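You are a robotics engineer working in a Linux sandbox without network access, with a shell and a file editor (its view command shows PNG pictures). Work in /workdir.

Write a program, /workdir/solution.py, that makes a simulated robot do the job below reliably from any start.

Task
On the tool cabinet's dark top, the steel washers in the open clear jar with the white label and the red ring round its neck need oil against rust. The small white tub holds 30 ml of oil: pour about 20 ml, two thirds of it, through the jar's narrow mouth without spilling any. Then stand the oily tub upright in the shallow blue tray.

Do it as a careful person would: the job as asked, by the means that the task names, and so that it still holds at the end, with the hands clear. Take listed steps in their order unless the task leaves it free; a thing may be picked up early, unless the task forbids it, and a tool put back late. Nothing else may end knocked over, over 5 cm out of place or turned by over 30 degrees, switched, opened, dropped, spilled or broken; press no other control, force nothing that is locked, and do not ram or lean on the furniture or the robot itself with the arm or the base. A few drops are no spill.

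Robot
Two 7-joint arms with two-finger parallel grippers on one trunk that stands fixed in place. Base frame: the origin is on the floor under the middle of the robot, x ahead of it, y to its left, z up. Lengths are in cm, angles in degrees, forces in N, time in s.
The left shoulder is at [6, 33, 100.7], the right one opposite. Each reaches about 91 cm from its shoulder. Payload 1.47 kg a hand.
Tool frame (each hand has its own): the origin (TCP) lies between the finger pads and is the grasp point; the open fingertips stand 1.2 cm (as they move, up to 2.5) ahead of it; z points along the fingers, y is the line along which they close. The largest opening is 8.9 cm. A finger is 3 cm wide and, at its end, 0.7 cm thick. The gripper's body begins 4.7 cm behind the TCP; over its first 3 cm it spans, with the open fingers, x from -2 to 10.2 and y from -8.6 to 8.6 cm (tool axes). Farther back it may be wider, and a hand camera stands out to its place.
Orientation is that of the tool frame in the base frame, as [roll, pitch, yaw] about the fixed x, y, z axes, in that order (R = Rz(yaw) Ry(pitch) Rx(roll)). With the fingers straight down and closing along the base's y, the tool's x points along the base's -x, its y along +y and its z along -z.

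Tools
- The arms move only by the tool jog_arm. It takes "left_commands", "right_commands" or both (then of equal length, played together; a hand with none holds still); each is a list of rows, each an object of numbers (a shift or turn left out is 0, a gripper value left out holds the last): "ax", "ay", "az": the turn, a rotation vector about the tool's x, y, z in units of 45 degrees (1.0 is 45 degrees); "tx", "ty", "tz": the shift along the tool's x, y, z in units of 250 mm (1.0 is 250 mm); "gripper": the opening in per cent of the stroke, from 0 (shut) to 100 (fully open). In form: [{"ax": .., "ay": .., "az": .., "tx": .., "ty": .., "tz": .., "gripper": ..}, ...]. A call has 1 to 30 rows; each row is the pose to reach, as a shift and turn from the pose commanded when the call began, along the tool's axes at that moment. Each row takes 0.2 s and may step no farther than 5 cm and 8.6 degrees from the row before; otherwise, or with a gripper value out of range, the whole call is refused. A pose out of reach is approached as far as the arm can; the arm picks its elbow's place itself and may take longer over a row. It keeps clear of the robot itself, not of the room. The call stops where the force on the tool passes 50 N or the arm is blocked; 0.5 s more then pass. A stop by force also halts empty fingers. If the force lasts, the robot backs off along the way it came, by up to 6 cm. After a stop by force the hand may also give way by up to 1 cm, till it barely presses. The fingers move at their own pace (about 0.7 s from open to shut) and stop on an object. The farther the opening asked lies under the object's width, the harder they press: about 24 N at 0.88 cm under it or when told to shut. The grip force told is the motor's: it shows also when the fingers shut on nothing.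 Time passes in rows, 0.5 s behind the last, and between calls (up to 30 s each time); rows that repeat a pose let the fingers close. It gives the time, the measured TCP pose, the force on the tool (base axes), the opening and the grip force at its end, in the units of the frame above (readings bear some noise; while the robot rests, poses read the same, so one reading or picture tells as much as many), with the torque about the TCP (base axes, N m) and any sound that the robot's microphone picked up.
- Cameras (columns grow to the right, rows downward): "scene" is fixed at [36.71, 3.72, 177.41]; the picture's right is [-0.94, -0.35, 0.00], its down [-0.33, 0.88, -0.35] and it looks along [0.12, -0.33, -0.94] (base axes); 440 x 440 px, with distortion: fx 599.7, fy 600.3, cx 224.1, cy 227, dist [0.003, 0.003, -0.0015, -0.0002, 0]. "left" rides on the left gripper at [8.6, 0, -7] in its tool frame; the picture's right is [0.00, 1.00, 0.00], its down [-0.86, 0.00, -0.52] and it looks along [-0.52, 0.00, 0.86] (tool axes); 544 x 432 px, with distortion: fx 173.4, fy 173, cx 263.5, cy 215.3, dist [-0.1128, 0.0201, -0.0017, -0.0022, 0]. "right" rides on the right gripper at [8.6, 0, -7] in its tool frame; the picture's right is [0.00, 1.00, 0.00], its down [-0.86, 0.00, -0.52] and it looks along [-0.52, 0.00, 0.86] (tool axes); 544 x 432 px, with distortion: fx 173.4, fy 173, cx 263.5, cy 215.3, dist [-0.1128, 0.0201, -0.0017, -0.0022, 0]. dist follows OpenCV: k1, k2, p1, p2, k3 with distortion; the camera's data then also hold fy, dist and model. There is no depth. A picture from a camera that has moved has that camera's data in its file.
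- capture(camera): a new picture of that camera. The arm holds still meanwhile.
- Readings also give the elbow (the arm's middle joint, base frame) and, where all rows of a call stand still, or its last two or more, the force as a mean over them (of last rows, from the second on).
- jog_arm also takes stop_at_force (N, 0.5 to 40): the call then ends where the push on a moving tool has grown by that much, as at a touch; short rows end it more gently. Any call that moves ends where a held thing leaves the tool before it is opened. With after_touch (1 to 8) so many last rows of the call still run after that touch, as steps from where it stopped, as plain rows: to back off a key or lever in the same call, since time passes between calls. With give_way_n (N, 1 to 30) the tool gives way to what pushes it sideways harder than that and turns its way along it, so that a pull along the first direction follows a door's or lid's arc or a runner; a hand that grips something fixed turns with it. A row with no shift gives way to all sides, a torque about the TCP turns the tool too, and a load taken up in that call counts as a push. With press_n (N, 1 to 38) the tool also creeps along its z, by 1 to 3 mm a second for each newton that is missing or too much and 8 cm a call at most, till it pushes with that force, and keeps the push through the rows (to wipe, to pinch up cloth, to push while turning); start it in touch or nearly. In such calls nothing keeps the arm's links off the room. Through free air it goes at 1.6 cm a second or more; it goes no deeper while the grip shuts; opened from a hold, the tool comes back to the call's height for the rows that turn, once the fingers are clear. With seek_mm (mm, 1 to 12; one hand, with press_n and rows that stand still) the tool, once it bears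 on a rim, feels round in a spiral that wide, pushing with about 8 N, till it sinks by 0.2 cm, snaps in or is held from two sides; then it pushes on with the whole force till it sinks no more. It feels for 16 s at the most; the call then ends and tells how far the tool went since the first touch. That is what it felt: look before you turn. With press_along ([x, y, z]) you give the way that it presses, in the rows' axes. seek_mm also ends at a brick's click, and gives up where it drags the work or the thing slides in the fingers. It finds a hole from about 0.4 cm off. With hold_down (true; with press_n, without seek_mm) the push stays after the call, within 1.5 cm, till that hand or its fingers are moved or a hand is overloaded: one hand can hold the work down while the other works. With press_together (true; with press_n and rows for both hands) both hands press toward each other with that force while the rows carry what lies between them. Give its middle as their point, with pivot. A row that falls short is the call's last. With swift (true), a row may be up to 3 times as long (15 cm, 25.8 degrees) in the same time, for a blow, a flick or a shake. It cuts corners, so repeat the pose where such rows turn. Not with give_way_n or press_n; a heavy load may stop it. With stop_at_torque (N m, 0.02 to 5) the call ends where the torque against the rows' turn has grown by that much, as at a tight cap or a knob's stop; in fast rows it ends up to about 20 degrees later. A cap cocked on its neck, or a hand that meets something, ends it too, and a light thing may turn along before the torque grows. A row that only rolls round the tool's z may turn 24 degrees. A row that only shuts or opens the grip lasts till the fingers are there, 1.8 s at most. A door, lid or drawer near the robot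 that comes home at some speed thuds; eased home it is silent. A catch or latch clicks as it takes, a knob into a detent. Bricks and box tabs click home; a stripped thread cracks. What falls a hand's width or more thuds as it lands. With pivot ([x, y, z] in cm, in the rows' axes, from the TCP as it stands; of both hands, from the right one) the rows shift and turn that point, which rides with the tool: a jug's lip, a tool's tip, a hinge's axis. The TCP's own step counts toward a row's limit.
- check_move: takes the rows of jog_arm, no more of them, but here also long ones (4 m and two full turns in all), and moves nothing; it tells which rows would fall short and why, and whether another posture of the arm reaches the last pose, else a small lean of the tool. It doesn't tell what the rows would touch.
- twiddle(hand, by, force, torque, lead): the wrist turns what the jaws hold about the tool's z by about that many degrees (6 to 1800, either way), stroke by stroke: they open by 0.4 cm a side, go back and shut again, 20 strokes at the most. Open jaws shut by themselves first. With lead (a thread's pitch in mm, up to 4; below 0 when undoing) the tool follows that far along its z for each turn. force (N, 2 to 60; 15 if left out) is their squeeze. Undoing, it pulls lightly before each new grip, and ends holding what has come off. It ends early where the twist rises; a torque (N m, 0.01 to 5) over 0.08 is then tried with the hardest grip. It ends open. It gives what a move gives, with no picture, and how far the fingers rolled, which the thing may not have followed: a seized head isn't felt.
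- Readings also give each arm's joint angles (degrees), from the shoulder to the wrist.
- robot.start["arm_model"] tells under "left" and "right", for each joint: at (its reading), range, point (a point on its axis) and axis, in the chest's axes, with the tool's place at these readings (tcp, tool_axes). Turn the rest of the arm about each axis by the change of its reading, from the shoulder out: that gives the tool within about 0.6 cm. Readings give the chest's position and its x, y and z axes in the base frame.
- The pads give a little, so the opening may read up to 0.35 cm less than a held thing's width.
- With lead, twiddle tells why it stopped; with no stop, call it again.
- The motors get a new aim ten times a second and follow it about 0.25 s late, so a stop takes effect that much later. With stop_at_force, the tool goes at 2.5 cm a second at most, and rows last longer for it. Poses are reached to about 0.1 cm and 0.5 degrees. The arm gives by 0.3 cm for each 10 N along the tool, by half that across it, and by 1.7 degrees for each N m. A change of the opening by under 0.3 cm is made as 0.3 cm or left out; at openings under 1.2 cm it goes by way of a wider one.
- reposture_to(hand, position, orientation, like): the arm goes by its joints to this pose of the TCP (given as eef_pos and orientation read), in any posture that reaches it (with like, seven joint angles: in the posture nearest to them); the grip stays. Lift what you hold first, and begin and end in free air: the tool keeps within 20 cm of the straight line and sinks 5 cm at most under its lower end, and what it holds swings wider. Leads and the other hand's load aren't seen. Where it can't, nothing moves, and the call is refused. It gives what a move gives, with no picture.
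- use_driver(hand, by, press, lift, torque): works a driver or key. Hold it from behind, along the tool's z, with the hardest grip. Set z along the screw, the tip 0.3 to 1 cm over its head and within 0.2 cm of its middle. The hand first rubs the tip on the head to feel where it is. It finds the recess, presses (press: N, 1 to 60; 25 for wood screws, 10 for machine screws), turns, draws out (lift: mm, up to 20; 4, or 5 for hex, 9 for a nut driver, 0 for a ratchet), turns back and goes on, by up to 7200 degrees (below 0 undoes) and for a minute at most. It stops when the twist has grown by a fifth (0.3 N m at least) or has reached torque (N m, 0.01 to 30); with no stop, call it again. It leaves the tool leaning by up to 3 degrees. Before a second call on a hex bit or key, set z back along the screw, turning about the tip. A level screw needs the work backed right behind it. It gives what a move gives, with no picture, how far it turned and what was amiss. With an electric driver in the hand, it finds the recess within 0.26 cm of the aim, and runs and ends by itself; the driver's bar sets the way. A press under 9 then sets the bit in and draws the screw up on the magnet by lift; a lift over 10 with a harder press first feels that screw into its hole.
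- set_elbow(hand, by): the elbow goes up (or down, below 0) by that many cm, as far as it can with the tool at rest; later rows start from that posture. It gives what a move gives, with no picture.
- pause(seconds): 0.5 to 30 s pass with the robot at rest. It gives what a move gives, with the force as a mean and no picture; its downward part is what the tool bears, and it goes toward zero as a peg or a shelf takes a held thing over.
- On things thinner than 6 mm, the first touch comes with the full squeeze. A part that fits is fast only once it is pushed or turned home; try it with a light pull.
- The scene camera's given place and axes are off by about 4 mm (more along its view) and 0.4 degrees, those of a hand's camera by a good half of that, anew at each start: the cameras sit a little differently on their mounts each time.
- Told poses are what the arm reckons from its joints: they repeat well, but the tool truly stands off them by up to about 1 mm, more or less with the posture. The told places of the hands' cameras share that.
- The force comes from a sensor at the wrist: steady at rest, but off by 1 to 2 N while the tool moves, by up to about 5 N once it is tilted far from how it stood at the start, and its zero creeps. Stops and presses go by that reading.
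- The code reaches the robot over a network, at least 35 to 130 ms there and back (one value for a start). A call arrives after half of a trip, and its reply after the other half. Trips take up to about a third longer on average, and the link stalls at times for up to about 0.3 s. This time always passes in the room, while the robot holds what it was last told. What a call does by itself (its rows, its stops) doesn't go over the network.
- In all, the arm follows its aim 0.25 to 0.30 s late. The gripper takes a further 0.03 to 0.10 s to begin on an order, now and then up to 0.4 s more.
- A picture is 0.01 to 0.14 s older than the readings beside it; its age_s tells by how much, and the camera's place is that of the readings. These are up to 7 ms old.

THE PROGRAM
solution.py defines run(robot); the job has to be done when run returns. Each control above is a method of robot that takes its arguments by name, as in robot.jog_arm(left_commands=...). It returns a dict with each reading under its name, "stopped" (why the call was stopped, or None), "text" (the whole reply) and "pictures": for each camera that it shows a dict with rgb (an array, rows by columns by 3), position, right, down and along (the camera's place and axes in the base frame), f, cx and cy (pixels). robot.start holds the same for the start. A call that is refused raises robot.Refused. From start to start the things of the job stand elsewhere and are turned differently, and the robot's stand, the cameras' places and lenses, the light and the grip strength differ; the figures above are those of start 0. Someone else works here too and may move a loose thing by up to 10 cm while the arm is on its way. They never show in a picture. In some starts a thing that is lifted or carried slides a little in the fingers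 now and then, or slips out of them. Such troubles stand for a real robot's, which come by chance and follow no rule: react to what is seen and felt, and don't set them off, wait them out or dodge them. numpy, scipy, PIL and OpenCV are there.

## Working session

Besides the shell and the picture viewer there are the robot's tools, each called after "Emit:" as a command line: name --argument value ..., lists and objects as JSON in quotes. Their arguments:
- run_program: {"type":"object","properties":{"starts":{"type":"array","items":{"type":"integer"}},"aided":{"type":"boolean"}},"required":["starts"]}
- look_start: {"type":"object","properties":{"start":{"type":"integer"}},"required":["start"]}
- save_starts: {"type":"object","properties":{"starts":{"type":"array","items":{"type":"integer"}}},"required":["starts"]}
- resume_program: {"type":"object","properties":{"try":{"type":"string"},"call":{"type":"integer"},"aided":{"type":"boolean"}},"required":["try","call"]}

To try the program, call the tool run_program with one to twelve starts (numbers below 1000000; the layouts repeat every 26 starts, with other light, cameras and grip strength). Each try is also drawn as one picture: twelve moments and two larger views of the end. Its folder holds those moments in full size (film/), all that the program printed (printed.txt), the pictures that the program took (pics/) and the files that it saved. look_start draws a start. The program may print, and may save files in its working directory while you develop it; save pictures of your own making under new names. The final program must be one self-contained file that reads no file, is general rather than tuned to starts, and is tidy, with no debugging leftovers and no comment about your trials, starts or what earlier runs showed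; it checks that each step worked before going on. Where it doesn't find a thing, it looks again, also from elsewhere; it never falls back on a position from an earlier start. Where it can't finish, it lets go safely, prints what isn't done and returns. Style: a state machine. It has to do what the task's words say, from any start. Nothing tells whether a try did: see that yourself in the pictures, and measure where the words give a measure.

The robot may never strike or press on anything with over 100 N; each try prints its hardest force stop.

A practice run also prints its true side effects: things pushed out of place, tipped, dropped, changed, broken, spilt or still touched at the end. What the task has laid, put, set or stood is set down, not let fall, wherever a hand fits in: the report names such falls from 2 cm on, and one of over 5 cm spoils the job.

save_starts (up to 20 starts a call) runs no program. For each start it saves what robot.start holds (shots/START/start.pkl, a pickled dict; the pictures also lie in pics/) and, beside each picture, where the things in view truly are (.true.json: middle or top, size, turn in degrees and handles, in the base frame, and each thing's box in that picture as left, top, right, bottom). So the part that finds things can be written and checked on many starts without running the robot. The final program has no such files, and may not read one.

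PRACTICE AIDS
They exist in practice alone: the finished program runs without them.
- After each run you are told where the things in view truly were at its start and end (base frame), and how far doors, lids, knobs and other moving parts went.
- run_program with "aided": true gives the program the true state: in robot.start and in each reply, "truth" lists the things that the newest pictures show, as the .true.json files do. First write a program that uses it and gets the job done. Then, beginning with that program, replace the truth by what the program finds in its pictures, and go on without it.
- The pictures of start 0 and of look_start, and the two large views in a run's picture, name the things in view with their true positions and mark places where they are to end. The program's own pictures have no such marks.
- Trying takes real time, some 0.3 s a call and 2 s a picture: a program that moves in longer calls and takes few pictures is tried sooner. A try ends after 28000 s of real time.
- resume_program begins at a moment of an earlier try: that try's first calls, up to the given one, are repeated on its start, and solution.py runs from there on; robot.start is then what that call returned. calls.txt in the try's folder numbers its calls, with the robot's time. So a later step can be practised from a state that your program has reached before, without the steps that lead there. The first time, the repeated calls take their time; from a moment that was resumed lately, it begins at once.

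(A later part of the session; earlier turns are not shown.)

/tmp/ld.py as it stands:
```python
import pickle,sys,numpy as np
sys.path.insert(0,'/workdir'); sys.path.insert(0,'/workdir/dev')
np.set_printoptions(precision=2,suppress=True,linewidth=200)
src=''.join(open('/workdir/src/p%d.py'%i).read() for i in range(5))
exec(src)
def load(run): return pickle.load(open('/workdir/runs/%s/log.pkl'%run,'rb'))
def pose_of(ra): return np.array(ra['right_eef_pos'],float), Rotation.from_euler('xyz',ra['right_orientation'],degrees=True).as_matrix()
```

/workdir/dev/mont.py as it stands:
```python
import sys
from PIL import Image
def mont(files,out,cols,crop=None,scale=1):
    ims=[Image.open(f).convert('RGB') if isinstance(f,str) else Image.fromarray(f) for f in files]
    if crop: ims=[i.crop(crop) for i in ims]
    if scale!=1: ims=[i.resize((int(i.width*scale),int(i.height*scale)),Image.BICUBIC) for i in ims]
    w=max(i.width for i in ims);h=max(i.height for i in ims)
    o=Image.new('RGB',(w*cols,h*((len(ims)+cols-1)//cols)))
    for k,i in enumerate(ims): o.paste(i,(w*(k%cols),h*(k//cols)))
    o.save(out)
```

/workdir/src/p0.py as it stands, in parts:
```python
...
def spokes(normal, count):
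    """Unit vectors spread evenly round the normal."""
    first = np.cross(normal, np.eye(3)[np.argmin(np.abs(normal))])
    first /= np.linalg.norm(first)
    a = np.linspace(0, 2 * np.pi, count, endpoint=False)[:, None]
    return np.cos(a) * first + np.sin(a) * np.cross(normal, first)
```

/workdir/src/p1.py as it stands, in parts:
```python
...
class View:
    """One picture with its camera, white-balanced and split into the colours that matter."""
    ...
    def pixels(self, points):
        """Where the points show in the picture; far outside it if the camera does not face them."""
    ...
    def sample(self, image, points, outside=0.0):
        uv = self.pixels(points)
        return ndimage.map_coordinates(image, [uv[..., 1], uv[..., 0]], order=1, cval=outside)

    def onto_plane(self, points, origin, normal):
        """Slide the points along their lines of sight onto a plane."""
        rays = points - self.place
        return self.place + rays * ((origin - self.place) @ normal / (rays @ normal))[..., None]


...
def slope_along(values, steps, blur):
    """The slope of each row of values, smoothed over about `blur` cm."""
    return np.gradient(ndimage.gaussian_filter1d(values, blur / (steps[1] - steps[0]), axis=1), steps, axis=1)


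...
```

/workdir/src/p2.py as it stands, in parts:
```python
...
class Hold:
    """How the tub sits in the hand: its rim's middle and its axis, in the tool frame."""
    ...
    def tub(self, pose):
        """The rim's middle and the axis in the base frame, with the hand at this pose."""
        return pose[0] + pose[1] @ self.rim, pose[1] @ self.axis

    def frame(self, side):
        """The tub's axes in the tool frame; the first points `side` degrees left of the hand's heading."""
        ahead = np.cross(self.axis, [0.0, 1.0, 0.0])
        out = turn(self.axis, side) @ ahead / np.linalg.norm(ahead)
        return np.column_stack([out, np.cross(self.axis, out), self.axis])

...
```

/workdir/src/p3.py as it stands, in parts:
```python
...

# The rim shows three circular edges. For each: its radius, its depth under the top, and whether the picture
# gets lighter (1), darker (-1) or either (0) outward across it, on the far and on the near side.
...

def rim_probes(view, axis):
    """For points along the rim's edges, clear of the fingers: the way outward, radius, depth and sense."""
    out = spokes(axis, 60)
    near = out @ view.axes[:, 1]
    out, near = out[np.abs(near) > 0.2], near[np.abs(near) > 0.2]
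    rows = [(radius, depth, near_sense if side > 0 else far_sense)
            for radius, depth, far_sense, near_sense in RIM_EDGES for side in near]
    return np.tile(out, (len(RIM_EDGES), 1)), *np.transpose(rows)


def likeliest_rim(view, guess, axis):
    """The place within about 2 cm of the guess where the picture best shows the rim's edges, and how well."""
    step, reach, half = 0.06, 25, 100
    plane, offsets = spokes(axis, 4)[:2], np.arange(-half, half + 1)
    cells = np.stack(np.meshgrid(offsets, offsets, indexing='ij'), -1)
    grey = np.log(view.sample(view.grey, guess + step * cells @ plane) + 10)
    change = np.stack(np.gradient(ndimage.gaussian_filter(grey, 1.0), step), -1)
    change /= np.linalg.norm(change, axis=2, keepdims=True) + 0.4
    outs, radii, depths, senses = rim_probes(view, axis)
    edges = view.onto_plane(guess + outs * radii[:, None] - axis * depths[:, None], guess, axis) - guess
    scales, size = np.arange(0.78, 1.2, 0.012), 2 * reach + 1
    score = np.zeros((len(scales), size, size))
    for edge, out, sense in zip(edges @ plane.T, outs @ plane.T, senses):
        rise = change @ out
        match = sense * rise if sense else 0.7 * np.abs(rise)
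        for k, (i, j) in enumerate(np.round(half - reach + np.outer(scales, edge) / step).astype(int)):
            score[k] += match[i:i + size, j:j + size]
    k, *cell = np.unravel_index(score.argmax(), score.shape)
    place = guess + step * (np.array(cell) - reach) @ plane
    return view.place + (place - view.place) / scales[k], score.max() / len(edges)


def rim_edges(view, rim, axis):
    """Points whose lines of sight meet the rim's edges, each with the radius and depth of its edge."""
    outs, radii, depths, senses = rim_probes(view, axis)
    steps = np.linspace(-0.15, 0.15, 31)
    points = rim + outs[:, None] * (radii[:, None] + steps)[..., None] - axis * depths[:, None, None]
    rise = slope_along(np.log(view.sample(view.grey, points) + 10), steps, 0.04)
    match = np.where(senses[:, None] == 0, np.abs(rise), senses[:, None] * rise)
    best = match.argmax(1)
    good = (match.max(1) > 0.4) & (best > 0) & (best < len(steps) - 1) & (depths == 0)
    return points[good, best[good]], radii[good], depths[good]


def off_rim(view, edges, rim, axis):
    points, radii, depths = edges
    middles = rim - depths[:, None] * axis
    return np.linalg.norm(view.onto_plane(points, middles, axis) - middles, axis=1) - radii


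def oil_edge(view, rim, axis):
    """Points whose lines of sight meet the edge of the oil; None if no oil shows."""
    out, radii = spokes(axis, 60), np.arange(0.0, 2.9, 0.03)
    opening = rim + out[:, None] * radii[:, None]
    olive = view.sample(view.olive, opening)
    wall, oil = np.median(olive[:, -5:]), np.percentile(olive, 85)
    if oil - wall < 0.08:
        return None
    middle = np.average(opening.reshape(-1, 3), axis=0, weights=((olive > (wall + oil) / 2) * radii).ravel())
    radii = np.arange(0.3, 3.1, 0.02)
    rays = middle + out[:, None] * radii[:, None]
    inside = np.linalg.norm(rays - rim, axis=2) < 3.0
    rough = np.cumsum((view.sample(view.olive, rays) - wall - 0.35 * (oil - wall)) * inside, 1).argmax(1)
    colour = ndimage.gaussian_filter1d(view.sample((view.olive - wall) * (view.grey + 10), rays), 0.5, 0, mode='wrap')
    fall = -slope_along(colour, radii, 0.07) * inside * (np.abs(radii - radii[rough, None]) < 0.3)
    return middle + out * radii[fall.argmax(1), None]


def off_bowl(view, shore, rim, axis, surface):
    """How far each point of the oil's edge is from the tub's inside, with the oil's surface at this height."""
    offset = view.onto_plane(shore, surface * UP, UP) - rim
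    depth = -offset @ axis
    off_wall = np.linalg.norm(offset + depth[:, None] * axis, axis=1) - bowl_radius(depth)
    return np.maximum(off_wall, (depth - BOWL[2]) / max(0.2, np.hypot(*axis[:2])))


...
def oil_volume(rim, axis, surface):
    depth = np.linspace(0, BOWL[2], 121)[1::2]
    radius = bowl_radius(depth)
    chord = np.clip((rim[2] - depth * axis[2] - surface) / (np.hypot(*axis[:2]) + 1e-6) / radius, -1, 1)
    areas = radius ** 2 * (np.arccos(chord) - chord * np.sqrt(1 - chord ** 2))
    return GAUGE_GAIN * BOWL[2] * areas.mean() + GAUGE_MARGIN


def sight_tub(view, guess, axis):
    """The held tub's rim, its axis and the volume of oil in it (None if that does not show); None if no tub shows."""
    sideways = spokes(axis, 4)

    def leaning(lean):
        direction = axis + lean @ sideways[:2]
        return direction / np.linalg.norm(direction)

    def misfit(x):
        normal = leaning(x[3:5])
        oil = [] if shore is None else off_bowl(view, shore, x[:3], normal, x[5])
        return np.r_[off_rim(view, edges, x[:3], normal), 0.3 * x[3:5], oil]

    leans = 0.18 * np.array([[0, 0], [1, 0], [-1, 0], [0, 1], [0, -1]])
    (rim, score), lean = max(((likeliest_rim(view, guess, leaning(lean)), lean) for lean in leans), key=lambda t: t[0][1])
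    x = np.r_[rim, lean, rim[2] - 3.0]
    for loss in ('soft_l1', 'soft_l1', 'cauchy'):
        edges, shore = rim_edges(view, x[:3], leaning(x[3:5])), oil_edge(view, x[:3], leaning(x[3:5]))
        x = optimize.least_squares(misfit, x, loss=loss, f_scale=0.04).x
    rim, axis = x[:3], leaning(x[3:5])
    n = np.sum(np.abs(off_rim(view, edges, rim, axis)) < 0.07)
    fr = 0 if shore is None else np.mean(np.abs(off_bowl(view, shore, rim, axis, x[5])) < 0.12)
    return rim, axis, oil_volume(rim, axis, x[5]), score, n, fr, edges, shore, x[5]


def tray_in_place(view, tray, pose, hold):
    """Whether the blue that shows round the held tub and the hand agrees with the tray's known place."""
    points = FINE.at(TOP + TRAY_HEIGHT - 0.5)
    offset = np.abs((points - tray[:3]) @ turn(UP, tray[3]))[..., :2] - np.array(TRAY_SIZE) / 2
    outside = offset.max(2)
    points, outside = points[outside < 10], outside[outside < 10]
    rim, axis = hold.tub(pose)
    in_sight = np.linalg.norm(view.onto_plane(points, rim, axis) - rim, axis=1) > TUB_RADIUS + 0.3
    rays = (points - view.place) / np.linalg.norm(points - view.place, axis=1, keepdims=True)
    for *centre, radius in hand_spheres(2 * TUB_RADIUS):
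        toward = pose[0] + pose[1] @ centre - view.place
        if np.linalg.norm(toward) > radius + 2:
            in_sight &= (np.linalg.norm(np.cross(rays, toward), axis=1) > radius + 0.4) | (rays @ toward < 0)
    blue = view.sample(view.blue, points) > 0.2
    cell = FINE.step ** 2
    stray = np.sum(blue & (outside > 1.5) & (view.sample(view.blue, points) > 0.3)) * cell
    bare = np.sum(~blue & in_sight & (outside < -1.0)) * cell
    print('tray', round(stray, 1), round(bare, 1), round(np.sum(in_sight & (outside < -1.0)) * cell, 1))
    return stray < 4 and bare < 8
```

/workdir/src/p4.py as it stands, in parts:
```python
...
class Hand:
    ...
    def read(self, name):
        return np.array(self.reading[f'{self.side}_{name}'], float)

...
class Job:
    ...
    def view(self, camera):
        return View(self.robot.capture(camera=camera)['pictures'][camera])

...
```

```bash
cd /workdir; python - <<'E'
s=open('src/p3.py').read()
a=s.index('def sight_tub'); b=s.index('def tray_in_place')
new='''def leaned(axis, lean):
    direction = axis + lean @ spokes(axis, 4)[:2]
    return direction / np.linalg.norm(direction)


def find_held_rim(view, guess, axis):
    """The middle of the held tub's rim, or None; the tub may lean off the given axis."""
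    leans = [leaned(axis, np.array(lean)) for lean in ((0, 0), (0.2, 0), (-0.2, 0), (0, 0.2), (0, -0.2))]
    (rim, score), axis = max(((likeliest_rim(view, guess, lean), lean) for lean in leans), key=lambda t: t[0][1])
    lean = np.zeros(2)
    for loss in ('soft_l1', 'cauchy'):
        edges = rim_edges(view, rim, leaned(axis, lean))
        x = optimize.least_squares(lambda x: np.r_[off_rim(view, edges, x[:3], leaned(axis, x[3:])), 0.5 * x[3:]],
                                   np.r_[rim, lean], loss=loss, f_scale=0.04).x
        rim, lean = x[:3], x[3:]
    return rim, leaned(axis, lean), score, np.sum(np.abs(off_rim(view, edges, rim, leaned(axis, lean))) < 0.07)


def gauge(view, rim, axis):
    """Fit the tilted tub to its rim and to the level oil's edge: its rim, axis and oil volume, or None."""
    shore = oil_edge(view, rim, axis)
    if shore is None:
        return None

    def misfit(x, edges):
        normal = leaned(axis, x[3:5])
        return np.r_[off_rim(view, edges, x[:3], normal), off_bowl(view, shore, x[:3], normal, x[5])]

    x = np.r_[rim, 0.0, 0.0, 0.0]
    x[5] = min(rim[2] - np.arange(1.0, 5.5, 0.1), key=lambda z: np.abs(off_bowl(view, shore, rim, axis, z)).sum())
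    for loss in ('soft_l1', 'soft_l1', 'cauchy'):
        edges = rim_edges(view, x[:3], leaned(axis, x[3:5]))
        x = optimize.least_squares(misfit, x, args=(edges,), loss=loss, f_scale=0.04).x
    errors = np.abs(misfit(x, edges))
    normal = leaned(axis, x[3:5])
    return x[:3], normal, oil_volume(x[:3], normal, x[5]), np.sum(errors[:-len(shore)] < 0.07), np.mean(errors[-len(shore):] < 0.12), edges, shore, x[5]


'''
open('src/p3.py','w').write(s[:a]+new+s[b:])
E
cat > /tmp/c3.py <<'E'
exec(open('/tmp/ld.py').read())
from multiprocessing import Pool
D=pickle.load(open('/tmp/hd.pkl','rb'))
def f(k):
    d=D[k]; v=View(d['pic']); g,a=Hold().tub(d['pose']); o=find_held_rim(v,g,a)
    return o,(gauge(v,o[0],o[1]) if d['tag'] in('aim','pour','back','c33') else None)
O=Pool(2).map(f,range(len(D))); pickle.dump(O,open('/tmp/ho.pkl','wb'))
E
cat > /tmp/c4.py <<'E'
exec(open('/tmp/ld.py').read())
D=pickle.load(open('/tmp/hd.pkl','rb')); O=pickle.load(open('/tmp/ho.pkl','rb'))
tl=lambda a:np.degrees(np.arccos(min(1,a[2])))
for d,(o,g) in zip(D,O):
    F=d['pose'][1]@Hold().frame(0); d['err']=F.T@(o[0]-2.25*o[1]-d['centre']); d['dt']=tl(o[1])-d['tilt']; d['o']=o; d['g']=g
    if g: d['gerr']=F.T@(g[0]-2.25*g[1]-d['centre']); d['gdt']=tl(g[1])-d['tilt']
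for d in D:
    o,g=d['o'],d['g']
    if abs(d['err']).max()>.5 or o[2]<.52 or o[3]<62: print('RIM',d['run'],d['tag'],d['err'],'tilt %d %+.1f score %.2f n %d'%(d['tilt'],d['dt'],o[2],o[3]))
    if g and (abs(d['gdt']-2.5)>3 or abs(g[2]-d['V'])>1.8 or g[4]<.7): print('   G',d['run'],d['tag'],d['gerr'],'tilt %d %+.1f V %.1f/%.1f n %d fr %.2f'%(d['tilt'],d['gdt'],g[2],d['V'],g[3],g[4]))
rs=lambda a:'%.2f+-%.2f'%(np.nanmedian(a),1.48*np.nanmedian(abs(np.array(a)-np.nanmedian(a))))
for name,sel in (('up',lambda d:not d['g']),('tilt full',lambda d:d['g'] and d['V']>29),('tilt low',lambda d:d['g'] and not d['V']>29)):
    S=[d for d in D if sel(d)]
    print(name,len(S),'err',[rs([d['err'][i] for d in S]) for i in range(3)],'dt',rs([d['dt'] for d in S]))
    if name!='up': print('    gerr',[rs([d['gerr'][i] for d in S]) for i in range(3)],'dt',rs([d['gdt'] for d in S]),'dV',rs([d['g'][2]-d['V'] for d in S]))
E
time OMP_NUM_THREADS=1 python /tmp/c3.py; python /tmp/c4.py
```

```text
RIM 019_start20 deliver [-0.51 -0.14 -0.19] tilt 6 +10.0 score 0.61 n 90
RIM 019_start22 carry [ 0.18 -0.34  1.24] tilt 1 +17.2 score 0.45 n 71
RIM 019_start22 aim [-0.15  0.09  0.53] tilt 30 +20.9 score 0.59 n 83
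RIM 019_start22 pour [-0.17  0.06  0.58] tilt 30 +21.4 score 0.59 n 82
RIM 019_start3 aim [-0.54  0.04  0.18] tilt 32 +17.2 score 0.61 n 91
RIM 020_start10 lift [-0.4   0.27  0.52] tilt 0 +15.3 score 0.66 n 92
RIM 020_start10 c0 [-0.37  0.21  0.53] tilt 1 +13.7 score 0.68 n 88
   G 020_start14 c33 [ 0.27 -0.08  0.05] tilt 33 -0.7 V 28.7/29.3 n 92 fr 1.00
RIM 020_start45 lift [-0.29  0.03  0.59] tilt 0 +15.0 score 0.66 n 92
RIM 020_start45 c0 [-0.19  0.03  0.61] tilt 0 +14.6 score 0.64 n 91
RIM 020_start45 c33 [-0.26  0.06  0.67] tilt 33 +15.1 score 0.64 n 91
RIM 020_start45 c37 [-0.23  0.07  0.62] tilt 37 +13.2 score 0.62 n 98
   G 021_start1 aim [-0.05  0.3   0.05] tilt 33 +2.4 V 29.3/29.3 n 84 fr 0.68
   G 021_start13 aim [ 0.05 -0.11 -0.02] tilt 33 -1.0 V 29.5/29.3 n 79 fr 0.92
   G 021_start13 back [-0.16 -0.1  -0.1 ] tilt 33 +6.9 V 19.4/19.0 n 87 fr 0.87
RIM 021_start17 lift [-0.27 -0.54  0.08] tilt 2 +9.6 score 0.60 n 78
RIM 021_start17 carry [-0.12 -0.2   0.23] tilt 2 +7.9 score 0.51 n 86
   G 021_start17 aim [-0.43 -0.26 -0.12] tilt 33 +16.3 V 27.3/29.3 n 64 fr 0.70
RIM 021_start17 up [-0.31 -0.58  0.15] tilt 2 +17.0 score 0.56 n 83
RIM 021_start17 c0 [-0.52 -0.72  0.23] tilt 7 +19.8 score 0.57 n 76
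RIM 021_start17 c33 [ 0.   -0.35  0.25] tilt 30 +4.8 score 0.51 n 72
   G 021_start5 c33 [ 0.03 -0.14 -0.08] tilt 27 +4.6 V 24.0/22.0 n 66 fr 0.92
RIM 021_start7 carry [-0.2   0.17  0.04] tilt 0 +13.5 score 0.51 n 93
   G 022_start1 aim [-0.03  0.34  0.1 ] tilt 33 +3.7 V 27.9/29.3 n 88 fr 0.65
RIM 022_start20 lift [-0.5   0.04 -0.27] tilt 0 +11.0 score 0.61 n 93
   G 022_start20 aim [-0.15 -0.09 -0.36] tilt 33 -1.4 V 28.5/29.3 n 90 fr 0.98
RIM 022_start20 set_down [-0.6  -0.14 -0.06] tilt 0 +16.5 score 0.63 n 83
RIM 022_start20 set_down [-0.62 -0.13  0.03] tilt 0 +17.0 score 0.61 n 78
RIM 022_start21 deliver [-0.08 -0.24  0.33] tilt 0 +13.7 score 0.51 n 89
RIM 022_start23 aim [-0.15  0.01 -1.47] tilt 30 -9.1 score 0.56 n 62
   G 022_start23 aim [-0.16  0.09 -1.5 ] tilt 30 -9.6 V 30.8/29.3 n 62 fr 0.23
RIM 022_start23 aim [-0.24  0.02 -1.56] tilt 38 -5.2 score 0.60 n 61
   G 022_start23 aim [-1.46  0.05 -0.89] tilt 38 +44.1 V 3.6/29.3 n 69 fr 0.22
RIM 022_start23 aim [-0.22  0.02 -1.6 ] tilt 38 -5.6 score 0.58 n 61
   G 022_start23 aim [-1.44  0.02 -0.77] tilt 38 +44.9 V 2.0/29.3 n 71 fr 0.40
RIM 022_start23 aim [-0.16 -0.03 -1.31] tilt 37 -7.0 score 0.60 n 64
   G 022_start23 aim [-1.4   0.05 -0.83] tilt 37 +44.5 V 3.6/29.3 n 69 fr 0.17
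RIM 022_start23 pour [-0.19 -0.04 -1.43] tilt 36 -4.2 score 0.61 n 62
   G 022_start23 pour [-1.42 -0.09 -0.92] tilt 36 +45.2 V 2.0/29.3 n 71 fr 0.48
RIM 022_start23 set_down [ 0.23  0.11 -0.38] tilt 9 -2.0 score 0.51 n 84
RIM 022_start23 set_down [-0.05 -0.03 -1.05] tilt 10 -2.5 score 0.49 n 66
   G 022_start9 aim [ 0.26 -0.07 -0.3 ] tilt 33 -0.5 V 28.8/29.3 n 92 fr 0.88
RIM 022_start9 deliver [-0.15  0.3  -0.69] tilt 12 -2.0 score 0.57 n 69
RIM 022_start9 set_down [-0.12 -0.07 -1.21] tilt 20 -7.6 score 0.48 n 69
RIM 022_start9 set_down [-0.23 -0.06 -1.28] tilt 20 -9.3 score 0.50 n 74
up 148 err ['-0.15+-0.17', '0.01+-0.20', '0.11+-0.21'] dt 13.73+-1.85
tilt full 47 err ['-0.20+-0.13', '0.01+-0.19', '0.09+-0.35'] dt 14.03+-2.30
    gerr ['0.05+-0.20', '0.01+-0.17', '-0.03+-0.32'] dt 1.36+-1.47 dV -0.37+-0.64
tilt low 37 err ['-0.16+-0.20', '-0.02+-0.22', '0.16+-0.20'] dt 13.97+-3.50
    gerr ['0.08+-0.14', '-0.05+-0.18', '-0.00+-0.19'] dt 3.27+-1.07 dV 0.10+-0.42
real	1m33.984s
user	2m16.079s
sys	0m2.126s
```

```bash
cd /workdir; cat > /tmp/c5.py <<'E'
exec(open('/tmp/ld.py').read())
D=pickle.load(open('/tmp/hd.pkl','rb')); O=pickle.load(open('/tmp/ho.pkl','rb'))
gap0={}; R=[]; M=[]
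for d,(o,g) in zip(D,O):
    gap0.setdefault(d['run'],d['gap']); rim,ax=Hold().tub(d['pose'])
    if d['run'][4:] in('start4','start5','start9','start17','start23','start7','start11') or abs(d['gap']-gap0[d['run']])>.015 or abs(d['tilt']-np.degrees(np.arccos(min(1,ax[2]))))>1.2: continue
    if o[2]<.55: continue
    v=View(d['pic']); rim=o[0]
    for _ in range(3):
        E=rim_edges(v,rim,ax); I=E[1]<3.3; Ei=tuple(e[I] for e in E)
        rim=optimize.least_squares(lambda c:off_rim(v,Ei,c,ax),rim,loss='soft_l1',f_scale=.04).x
    F=d['pose'][1]@Hold().frame(0)
    E=rim_edges(v,rim,ax); p=(v.onto_plane(E[0],rim,ax)-rim)@F
    R.append(np.c_[np.degrees(np.arctan2(p[:,1],p[:,0])),np.hypot(p[:,0],p[:,1]),E[1]])
    a=np.radians(np.arange(-180,180,2.)); r=np.arange(2.3,4.0,.01)
    pts=rim+(np.cos(a)[:,None]*F[:,0]+np.sin(a)[:,None]*F[:,1])[:,None]*r[:,None]
    im=np.log(v.sample(v.grey,pts)+10); M.append(im-im.mean())
R=np.vstack(R); print(len(M))
for a in range(-180,180,15):
    s=R[(R[:,0]>=a)&(R[:,0]<a+15)]
    print(a,*['%4d %.3f %.3f |'%(len(x),np.median(x) if len(x) else 0,x.std() if len(x) else 0) for x in (s[s[:,2]<3.3,1],s[s[:,2]>3.3,1])])
m=np.mean(M,0); m=(m-m.min())/(m.max()-m.min())*255
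cv2.imwrite('/tmp/m.png',cv2.resize(m.T,(1080,680)))
E
OMP_NUM_THREADS=1 python /tmp/c5.py
```

```text
101
-180  258 3.150 0.021 |  260 3.500 0.050 |
-165  245 3.140 0.022 |  245 3.500 0.055 |
-150  256 3.130 0.023 |  256 3.510 0.047 |
-135  234 3.110 0.029 |  245 3.500 0.047 |
-120  230 3.100 0.041 |  259 3.440 0.040 |
-105   42 3.080 0.040 |   49 3.370 0.035 |
-90   50 3.170 0.053 |   58 3.380 0.030 |
-75  238 3.170 0.037 |  245 3.410 0.030 |
-60  258 3.150 0.024 |  260 3.390 0.033 |
-45  243 3.130 0.026 |  245 3.370 0.032 |
-30  257 3.120 0.029 |  259 3.360 0.039 |
-15  244 3.110 0.024 |  244 3.360 0.031 |
0  258 3.110 0.019 |  257 3.360 0.023 |
15  242 3.120 0.021 |  239 3.360 0.022 |
30  257 3.140 0.023 |  254 3.380 0.024 |
45  243 3.160 0.026 |  240 3.410 0.033 |
60  260 3.170 0.042 |  260 3.440 0.034 |
75   49 3.060 0.058 |   49 3.370 0.025 |
90   59 3.080 0.031 |   59 3.350 0.036 |
105  242 3.090 0.018 |  245 3.440 0.042 |
120  259 3.110 0.026 |  258 3.500 0.057 |
135  245 3.130 0.019 |  242 3.500 0.048 |
150  260 3.140 0.019 |  258 3.510 0.045 |
165  242 3.150 0.020 |  243 3.500 0.042 |[ WARN:0@15.734] global loadsave.cpp:1063 imwrite_ Unsupported depth image for selected encoder is fallbacked to CV_8U.
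```

View /tmp/m.png

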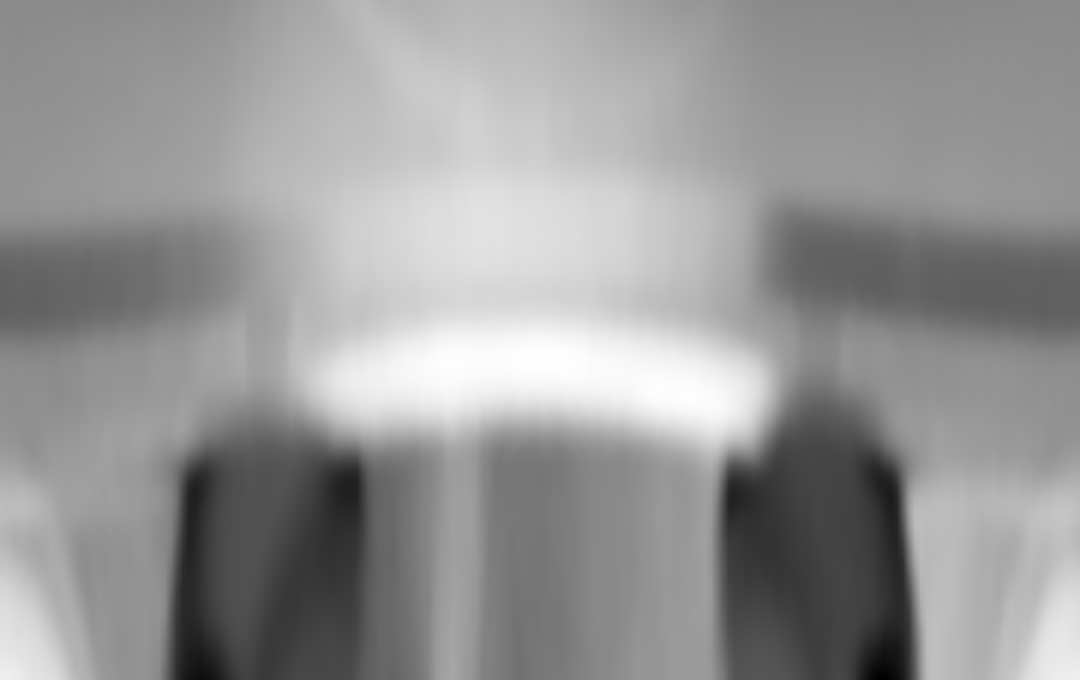

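```bash
cd /workdir; python - <<'E'
s=open('src/p3.py').read()
a=s.index('# The rim shows three'); b=s.index('BOWL =')
s=s[:a]+'''# The rim shows as rings of light and shade. For each of their edges on the far and on the near side: its radius, and
# whether the picture gets lighter (1), darker (-1) or either (0) outward across it.
FAR_EDGES, NEAR_EDGES = ((2.76, 0), (3.13, 1), (3.38, 0)), ((2.86, -1), (3.135, 1), (3.5, 0))
'''+s[b:]
a=s.index('def rim_probes'); b=s.index('def likeliest_rim')
s=s[:a]+'''def rim_probes(view, axis):
    """For points along the rim's edges, clear of the fingers: the way outward, the radius and the sense."""
    rows = np.array([(*out, *edge) for out in spokes(axis, 72) if abs(out @ view.axes[:, 1]) > 0.4
                     for edge in (NEAR_EDGES if out @ view.axes[:, 1] > 0 else FAR_EDGES)])
    return rows[:, :3], rows[:, 3], rows[:, 4]


'''+s[b:]
s=s.replace('''    outs, radii, depths, senses = rim_probes(view, axis)
    edges = view.onto_plane(guess + outs * radii[:, None] - axis * depths[:, None], guess, axis) - guess
''','''    outs, radii, senses = rim_probes(view, axis)
''')
s=s.replace('''    for edge, out, sense in zip(edges @ plane.T, outs @ plane.T, senses):''','''    for out, radius, sense in zip(outs @ plane.T, radii, senses):''')
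s=s.replace("np.outer(scales, edge) / step","np.outer(scales, out) * radius / step").replace("score.max() / len(edges)","score.max() / len(outs)")
a=s.index('def rim_edges'); b=s.index('def oil_edge')
s=s[:a]+'''def rim_edges(view, rim, axis):
    """Points whose lines of sight meet the two outer edges of the rim, each with the radius of its edge."""
    outs, radii, senses = rim_probes(view, axis)
    steps = np.linspace(-0.15, 0.15, 31)
    points = rim + outs[:, None] * (radii[:, None] + steps)[..., None]
    rise = slope_along(np.log(view.sample(view.grey, points) + 10), steps, 0.04)
    match = np.where(senses[:, None] == 0, np.abs(rise), senses[:, None] * rise)
    best = match.argmax(1)
    good = (match.max(1) > 0.4) & (best > 0) & (best < len(steps) - 1) & (radii > 3)
    return points[good, best[good]], radii[good]


def off_rim(view, edges, rim, axis):
    points, radii = edges
    return np.linalg.norm(view.onto_plane(points, rim, axis) - rim, axis=1) - radii


'''+s[b:]
open('src/p3.py','w').write(s)
E
time OMP_NUM_THREADS=1 python /tmp/c3.py; python /tmp/c4.py
```

```text
   G 019_start12 aim [ 0.07 -0.07  0.09] tilt 33 -0.8 V 28.3/29.3 n 101 fr 0.92
   G 019_start20 aim [-0.14 -0.12 -0.42] tilt 32 -0.5 V 28.8/29.3 n 83 fr 0.93
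RIM 019_start22 carry [0.38 0.16 0.55] tilt 1 +5.4 score 0.49 n 76
RIM 019_start22 pour [-0.11  0.07  0.5 ] tilt 30 +19.3 score 0.64 n 89
   G 020_start14 c33 [ 0.29 -0.08  0.04] tilt 33 -0.6 V 29.1/29.3 n 95 fr 1.00
   G 020_start4 c33 [ 0.19  0.21 -0.4 ] tilt 33 -0.5 V 29.2/29.3 n 92 fr 0.85
RIM 020_start45 c0 [-0.12  0.04  0.56] tilt 0 +11.8 score 0.69 n 97
RIM 020_start45 c33 [-0.18  0.08  0.59] tilt 33 +12.3 score 0.64 n 100
RIM 020_start45 c37 [-0.14  0.06  0.54] tilt 37 +10.0 score 0.63 n 95
   G 021_start1 c33 [-0.11  0.26 -0.03] tilt 33 +5.8 V 11.4/12.0 n 96 fr 0.72
   G 021_start13 aim [ 0.07 -0.11 -0.05] tilt 33 -0.5 V 30.2/29.3 n 96 fr 0.93
   G 021_start13 back [-0.12 -0.11 -0.1 ] tilt 33 +5.9 V 19.5/19.0 n 101 fr 0.82
RIM 021_start15 up [0.51 0.21 0.1 ] tilt 1 +4.0 score 0.55 n 93
RIM 021_start17 aim [-0.21 -0.74  0.39] tilt 29 +18.4 score 0.59 n 93
RIM 021_start17 c0 [-0.47 -0.72  0.18] tilt 7 +20.1 score 0.62 n 91
RIM 021_start17 c33 [ 0.15 -0.42  0.21] tilt 30 +0.5 score 0.51 n 78
   G 021_start18 aim [ 0.02  0.01 -0.09] tilt 33 -1.1 V 28.4/29.3 n 94 fr 0.88
   G 021_start5 c33 [ 0.07 -0.13 -0.05] tilt 27 +4.2 V 24.3/22.0 n 84 fr 0.93
   G 021_start7 c33 [ 0.11  0.13 -0.09] tilt 31 +6.1 V 14.4/14.0 n 93 fr 0.88
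   G 022_start1 aim [0.04 0.32 0.1 ] tilt 33 +1.3 V 28.8/29.3 n 81 fr 0.68
RIM 022_start15 carry [0.52 0.22 0.11] tilt 1 +3.4 score 0.62 n 99
RIM 022_start15 aim [0.56 0.13 0.26] tilt 32 -3.5 score 0.62 n 94
RIM 022_start15 pour [0.57 0.16 0.14] tilt 33 -4.9 score 0.63 n 95
RIM 022_start15 deliver [0.53 0.21 0.08] tilt 2 +6.4 score 0.62 n 97
RIM 022_start17 set_down [-0.3  -0.17 -0.61] tilt 6 +5.3 score 0.60 n 78
RIM 022_start17 set_down [-0.22 -0.33 -0.61] tilt 7 -2.3 score 0.58 n 71
   G 022_start20 aim [-0.13 -0.11 -0.37] tilt 33 -1.7 V 28.7/29.3 n 88 fr 0.95
RIM 022_start20 set_down [-0.51 -0.14 -0.16] tilt 0 +13.1 score 0.64 n 94
RIM 022_start20 set_down [-0.57 -0.14  0.01] tilt 0 +15.4 score 0.62 n 91
RIM 022_start23 carry [ 0.13  0.14 -0.8 ] tilt 9 +0.5 score 0.61 n 81
RIM 022_start23 aim [-0.73  0.01 -1.35] tilt 30 +27.6 score 0.61 n 82
   G 022_start23 aim [-0.61  0.04 -1.59] tilt 30 +22.0 V 26.5/29.3 n 82 fr 0.35
RIM 022_start23 aim [-0.76  0.09 -1.35] tilt 30 +26.0 score 0.61 n 77
   G 022_start23 aim [-0.68  0.05 -1.51] tilt 30 +22.2 V 26.8/29.3 n 77 fr 0.38
RIM 022_start23 aim [-0.15  0.03 -1.49] tilt 38 -1.0 score 0.62 n 80
   G 022_start23 aim [-0.96  0.06 -1.07] tilt 38 +33.9 V 14.6/29.3 n 70 fr 0.25
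RIM 022_start23 aim [-0.11  0.01 -1.49] tilt 38 -2.4 score 0.61 n 72
   G 022_start23 aim [-0.93  0.07 -1.35] tilt 38 +31.3 V 14.5/29.3 n 73 fr 0.35
RIM 022_start23 aim [-0.23 -0.02 -1.63] tilt 37 +2.4 score 0.62 n 68
   G 022_start23 aim [-0.93  0.07 -1.36] tilt 37 +32.0 V 15.7/29.3 n 66 fr 0.32
RIM 022_start23 pour [-0.1  -0.03 -1.42] tilt 36 -4.4 score 0.62 n 67
   G 022_start23 pour [-1.24  0.24 -1.  ] tilt 36 +42.0 V 4.0/29.3 n 65 fr 0.22
RIM 022_start23 deliver [-0.19 -0.2  -0.95] tilt 10 +6.1 score 0.59 n 68
RIM 022_start23 set_down [ 0.06  0.01 -0.99] tilt 10 -3.7 score 0.54 n 68
RIM 022_start23 set_down [ 0.09  0.08 -0.95] tilt 10 -2.0 score 0.56 n 75
RIM 022_start9 deliver [-0.63 -0.05 -0.72] tilt 12 +15.4 score 0.59 n 73
RIM 022_start9 set_down [ 0.01  0.08 -1.37] tilt 20 -6.1 score 0.48 n 75
RIM 022_start9 set_down [-0.03  0.09 -1.36] tilt 20 -6.3 score 0.49 n 83
up 148 err ['0.00+-0.29', '-0.00+-0.22', '0.04+-0.20'] dt 7.34+-6.10
tilt full 47 err ['-0.05+-0.22', '0.01+-0.21', '0.03+-0.36'] dt 7.80+-8.85
    gerr ['0.08+-0.17', '0.04+-0.21', '-0.04+-0.33'] dt 1.20+-1.21 dV -0.18+-0.87
tilt low 37 err ['0.00+-0.20', '-0.10+-0.25', '0.04+-0.21'] dt 8.05+-9.16
    gerr ['0.08+-0.13', '-0.05+-0.19', '-0.03+-0.22'] dt 4.13+-1.05 dV 0.15+-0.43
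real	1m2.337s
user	1m37.623s
sys	0m1.673s
```

```bash
cd /workdir; cat > /tmp/c6.py <<'E'
exec(open('/tmp/ld.py').read())
D=pickle.load(open('/tmp/hd.pkl','rb')); O=pickle.load(open('/tmp/ho.pkl','rb'))
M=[]; r=np.arange(2.3,4.0,.03)
for d,(o,g) in zip(D,O):
    if abs((o[0]-2.25*o[1]-d['centre'])).max()>.45 or o[2]<.55: continue
    v=View(d['pic']); rim,ax=o[:2]
    out=spokes(ax,72); s=out@v.axes[:,1]
    im=np.log(v.sample(v.grey,rim+out[:,None]*r[:,None])+10); sl=slope_along(im,r,.06); sl=sl/(abs(sl)+.4)
    M.append([sl[s<-.4].mean(0),abs(sl[s<-.4]).mean(0),sl[s>.4].mean(0),abs(sl[s>.4]).mean(0)])
M=np.array(M); print(len(M))
for k in range(0,len(r),2): print('%.2f'%r[k],'far %+.2f (%.2f) abs %.2f | near %+.2f (%.2f) abs %.2f'%(M[:,0,k].mean(),M[:,0,k].std(),M[:,1,k].mean(),M[:,2,k].mean(),M[:,2,k].std(),M[:,3,k].mean()))
E
OMP_NUM_THREADS=1 python /tmp/c6.py
```

```text
187
2.30 far +0.28 (0.15) abs 0.32 | near +0.21 (0.07) abs 0.23
2.36 far +0.39 (0.18) abs 0.45 | near +0.32 (0.10) abs 0.35
2.42 far +0.39 (0.20) abs 0.46 | near +0.34 (0.11) abs 0.37
2.48 far +0.33 (0.21) abs 0.42 | near +0.32 (0.09) abs 0.35
2.54 far +0.32 (0.18) abs 0.42 | near +0.29 (0.09) abs 0.33
2.60 far +0.44 (0.22) abs 0.52 | near +0.27 (0.09) abs 0.32
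2.66 far +0.51 (0.34) abs 0.64 | near +0.23 (0.12) abs 0.31
2.72 far +0.49 (0.43) abs 0.69 | near -0.01 (0.19) abs 0.30
2.78 far +0.41 (0.45) abs 0.66 | near -0.49 (0.15) abs 0.53
2.84 far +0.17 (0.33) abs 0.43 | near -0.73 (0.11) abs 0.75
2.90 far -0.25 (0.33) abs 0.45 | near -0.76 (0.10) abs 0.77
2.96 far -0.29 (0.45) abs 0.57 | near -0.64 (0.14) abs 0.66
3.02 far +0.09 (0.42) abs 0.53 | near +0.07 (0.19) abs 0.43
3.08 far +0.70 (0.10) abs 0.72 | near +0.66 (0.16) abs 0.71
3.14 far +0.79 (0.06) abs 0.79 | near +0.73 (0.14) abs 0.76
3.20 far +0.45 (0.26) abs 0.63 | near +0.68 (0.09) abs 0.69
3.26 far -0.39 (0.36) abs 0.72 | near +0.46 (0.11) abs 0.55
3.32 far -0.76 (0.26) abs 0.85 | near +0.18 (0.27) abs 0.56
3.38 far -0.82 (0.20) abs 0.89 | near +0.05 (0.40) abs 0.65
3.44 far -0.81 (0.17) abs 0.86 | near +0.04 (0.46) abs 0.76
3.50 far -0.63 (0.19) abs 0.72 | near +0.07 (0.45) abs 0.80
3.56 far -0.17 (0.22) abs 0.46 | near +0.10 (0.39) abs 0.75
3.62 far +0.09 (0.16) abs 0.41 | near +0.09 (0.29) abs 0.65
3.68 far +0.09 (0.13) abs 0.40 | near +0.09 (0.20) abs 0.55
3.74 far +0.07 (0.13) abs 0.40 | near +0.12 (0.18) abs 0.52
3.80 far +0.07 (0.14) abs 0.40 | near +0.14 (0.17) abs 0.52
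3.86 far +0.07 (0.13) abs 0.39 | near +0.13 (0.16) abs 0.52
3.92 far +0.06 (0.11) abs 0.36 | near +0.11 (0.14) abs 0.47
3.98 far +0.04 (0.08) abs 0.25 | near +0.08 (0.11) abs 0.35
```

```bash
cd /workdir; python - <<'E'
s=open('src/p3.py').read()
s=s.replace("((2.76, 0), (3.13, 1), (3.38, 0)), ((2.86, -1)","((3.13, 1), (3.38, -1)), ((2.87, -1)")
open('src/p3.py','w').write(s)
E
time OMP_NUM_THREADS=1 python /tmp/c3.py; python /tmp/c4.py
```

```text
   G 019_start12 aim [ 0.07 -0.07  0.09] tilt 33 -0.8 V 28.3/29.3 n 101 fr 0.92
   G 019_start20 aim [-0.13 -0.11 -0.4 ] tilt 32 -0.7 V 28.8/29.3 n 82 fr 0.95
RIM 019_start22 carry [0.38 0.16 0.55] tilt 1 +5.4 score 0.55 n 74
RIM 019_start22 pour [-0.11  0.07  0.5 ] tilt 30 +19.3 score 0.72 n 89
   G 020_start14 c33 [ 0.3  -0.09  0.06] tilt 33 -0.5 V 29.2/29.3 n 94 fr 1.00
   G 020_start4 c33 [ 0.2   0.22 -0.4 ] tilt 33 -1.1 V 29.1/29.3 n 89 fr 0.88
RIM 020_start4 c37 [-0.28  0.02 -1.55] tilt 37 +0.5 score 0.60 n 80
RIM 020_start45 c0 [-0.12  0.04  0.56] tilt 0 +11.7 score 0.77 n 97
RIM 020_start45 c33 [ 0.01 -0.02  0.52] tilt 33 +2.8 score 0.72 n 97
RIM 020_start45 c37 [-0.1   0.03  0.52] tilt 37 +8.3 score 0.70 n 93
   G 021_start13 aim [ 0.07 -0.11 -0.05] tilt 33 -0.5 V 30.2/29.3 n 96 fr 0.93
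   G 021_start13 back [-0.13 -0.11 -0.09] tilt 33 +6.3 V 19.6/19.0 n 99 fr 0.87
RIM 021_start15 up [0.52 0.21 0.12] tilt 1 +4.5 score 0.60 n 93
RIM 021_start17 aim [-0.21 -0.74  0.38] tilt 29 +18.2 score 0.68 n 92
RIM 021_start17 aim [-0.22 -0.72  0.31] tilt 33 +19.0 score 0.66 n 91
RIM 021_start17 c0 [-0.47 -0.72  0.18] tilt 7 +20.1 score 0.73 n 91
   G 021_start18 aim [ 0.03  0.01 -0.08] tilt 33 -1.3 V 28.5/29.3 n 91 fr 0.88
   G 021_start5 c33 [ 0.07 -0.13 -0.04] tilt 27 +4.2 V 24.3/22.0 n 86 fr 0.93
   G 021_start7 c33 [ 0.11  0.13 -0.09] tilt 31 +6.1 V 14.4/14.0 n 93 fr 0.88
RIM 022_start15 carry [0.52 0.22 0.11] tilt 1 +3.4 score 0.71 n 99
RIM 022_start15 aim [0.58 0.13 0.28] tilt 32 -4.1 score 0.71 n 95
RIM 022_start15 pour [0.57 0.16 0.14] tilt 33 -4.9 score 0.72 n 95
RIM 022_start15 deliver [0.52 0.23 0.07] tilt 2 +5.6 score 0.69 n 98
RIM 022_start17 set_down [-0.27 -0.18 -0.61] tilt 6 +4.3 score 0.64 n 75
RIM 022_start17 set_down [-0.3  -0.24 -0.61] tilt 7 +4.3 score 0.62 n 72
   G 022_start20 aim [-0.12 -0.1  -0.36] tilt 33 -1.9 V 28.8/29.3 n 89 fr 0.97
RIM 022_start20 set_down [-0.51 -0.14 -0.16] tilt 0 +13.1 score 0.72 n 94
RIM 022_start20 set_down [-0.57 -0.13  0.01] tilt 0 +15.4 score 0.69 n 91
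RIM 022_start23 aim [-0.73  0.01 -1.35] tilt 30 +27.6 score 0.68 n 82
   G 022_start23 aim [-0.61  0.04 -1.59] tilt 30 +22.0 V 26.5/29.3 n 82 fr 0.35
RIM 022_start23 aim [-0.76  0.09 -1.35] tilt 30 +26.0 score 0.69 n 77
   G 022_start23 aim [-0.68  0.05 -1.51] tilt 30 +22.2 V 26.8/29.3 n 77 fr 0.38
RIM 022_start23 aim [ 0.15  0.02 -0.58] tilt 38 +4.0 score 0.64 n 84
RIM 022_start23 aim [ 0.16 -0.07 -0.68] tilt 38 +2.9 score 0.65 n 86
RIM 022_start23 aim [ 0.09 -0.09 -0.77] tilt 37 +3.4 score 0.65 n 76
RIM 022_start23 pour [-0.4  -0.1  -0.52] tilt 36 +27.7 score 0.60 n 82
   G 022_start23 pour [ 0.19  0.02 -0.6 ] tilt 36 +2.5 V 25.6/29.3 n 86 fr 0.88
RIM 022_start23 deliver [ 0.02 -0.21 -0.62] tilt 10 +8.6 score 0.52 n 66
RIM 022_start23 set_down [ 0.34  0.11 -0.28] tilt 10 -1.8 score 0.52 n 83
RIM 022_start9 deliver [ 0.27  0.18 -0.81] tilt 12 -4.8 score 0.61 n 66
RIM 022_start9 set_down [ 0.27 -0.25 -0.75] tilt 20 -3.5 score 0.47 n 69
RIM 022_start9 set_down [ 0.21 -0.14 -0.47] tilt 20 -3.0 score 0.47 n 80
up 148 err ['0.01+-0.30', '-0.00+-0.23', '0.04+-0.20'] dt 8.30+-5.47
tilt full 47 err ['0.01+-0.23', '0.01+-0.21', '0.02+-0.36'] dt 4.00+-11.32
    gerr ['0.15+-0.14', '0.01+-0.18', '-0.03+-0.32'] dt 1.13+-0.70 dV -0.13+-0.71
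tilt low 37 err ['0.06+-0.16', '-0.09+-0.23', '0.05+-0.15'] dt 3.66+-10.53
    gerr ['0.08+-0.13', '-0.05+-0.19', '-0.02+-0.25'] dt 4.20+-0.98 dV 0.22+-0.32
real	0m49.065s
user	1m32.949s
sys	0m1.800s
```

```bash
cd /workdir; cat > /tmp/v2.py <<'E'
exec(open('/tmp/ld.py').read())
from mont import mont
D=pickle.load(open('/tmp/hd.pkl','rb')); O=pickle.load(open('/tmp/ho.pkl','rb'))
ims=[]
for d,(o,g) in zip(D,O):
    F=d['pose'][1]@Hold().frame(0); e=F.T@(o[0]-2.25*o[1]-d['centre'])
    if e[2]<-.7 or (d['run'],d['tag'])==('019_start22','carry'):
        v=View(d['pic']); S=4; im=cv2.resize((255*(d['pic']['rgb']/255.)**.6).astype(np.uint8),None,fx=S,fy=S,interpolation=cv2.INTER_CUBIC)
        outs,radii,_=rim_probes(v,o[1])
        for p in v.pixels(o[0]+outs*radii[:,None]): cv2.circle(im,tuple(((p+.5)*S).astype(int)),1,(255,0,0),-1)
        c=(v.pixels(o[0])*S).astype(int); ims.append(im[c[1]-260:c[1]+260,c[0]-260:c[0]+260]); print(d['run'],d['tag'],e,(o[0]-v.place)@o[1],(d['centre']+2.25*o[1]-v.place)@o[1])
mont(ims[:9],'/tmp/m.png',3)
E
python /tmp/v2.py
```

```text
019_start22 carry [0.38 0.16 0.55] -9.673279576547467 -10.175201258344936
020_start4 c37 [-0.28  0.02 -1.55] -12.397010919703515 -10.860993487023302
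022_start23 aim [-0.73  0.01 -1.35] -12.467588729948384 -10.955528579405403
022_start23 aim [-0.76  0.09 -1.35] -12.582894737468282 -11.064101120576806
022_start23 aim [ 0.09 -0.09 -0.77] -11.879068933619642 -11.10009276088721
022_start9 deliver [ 0.27  0.18 -0.81] -12.061810002191867 -11.209641385530865
022_start9 set_down [ 0.27 -0.25 -0.75] -10.87511729406118 -10.101232688946705
```

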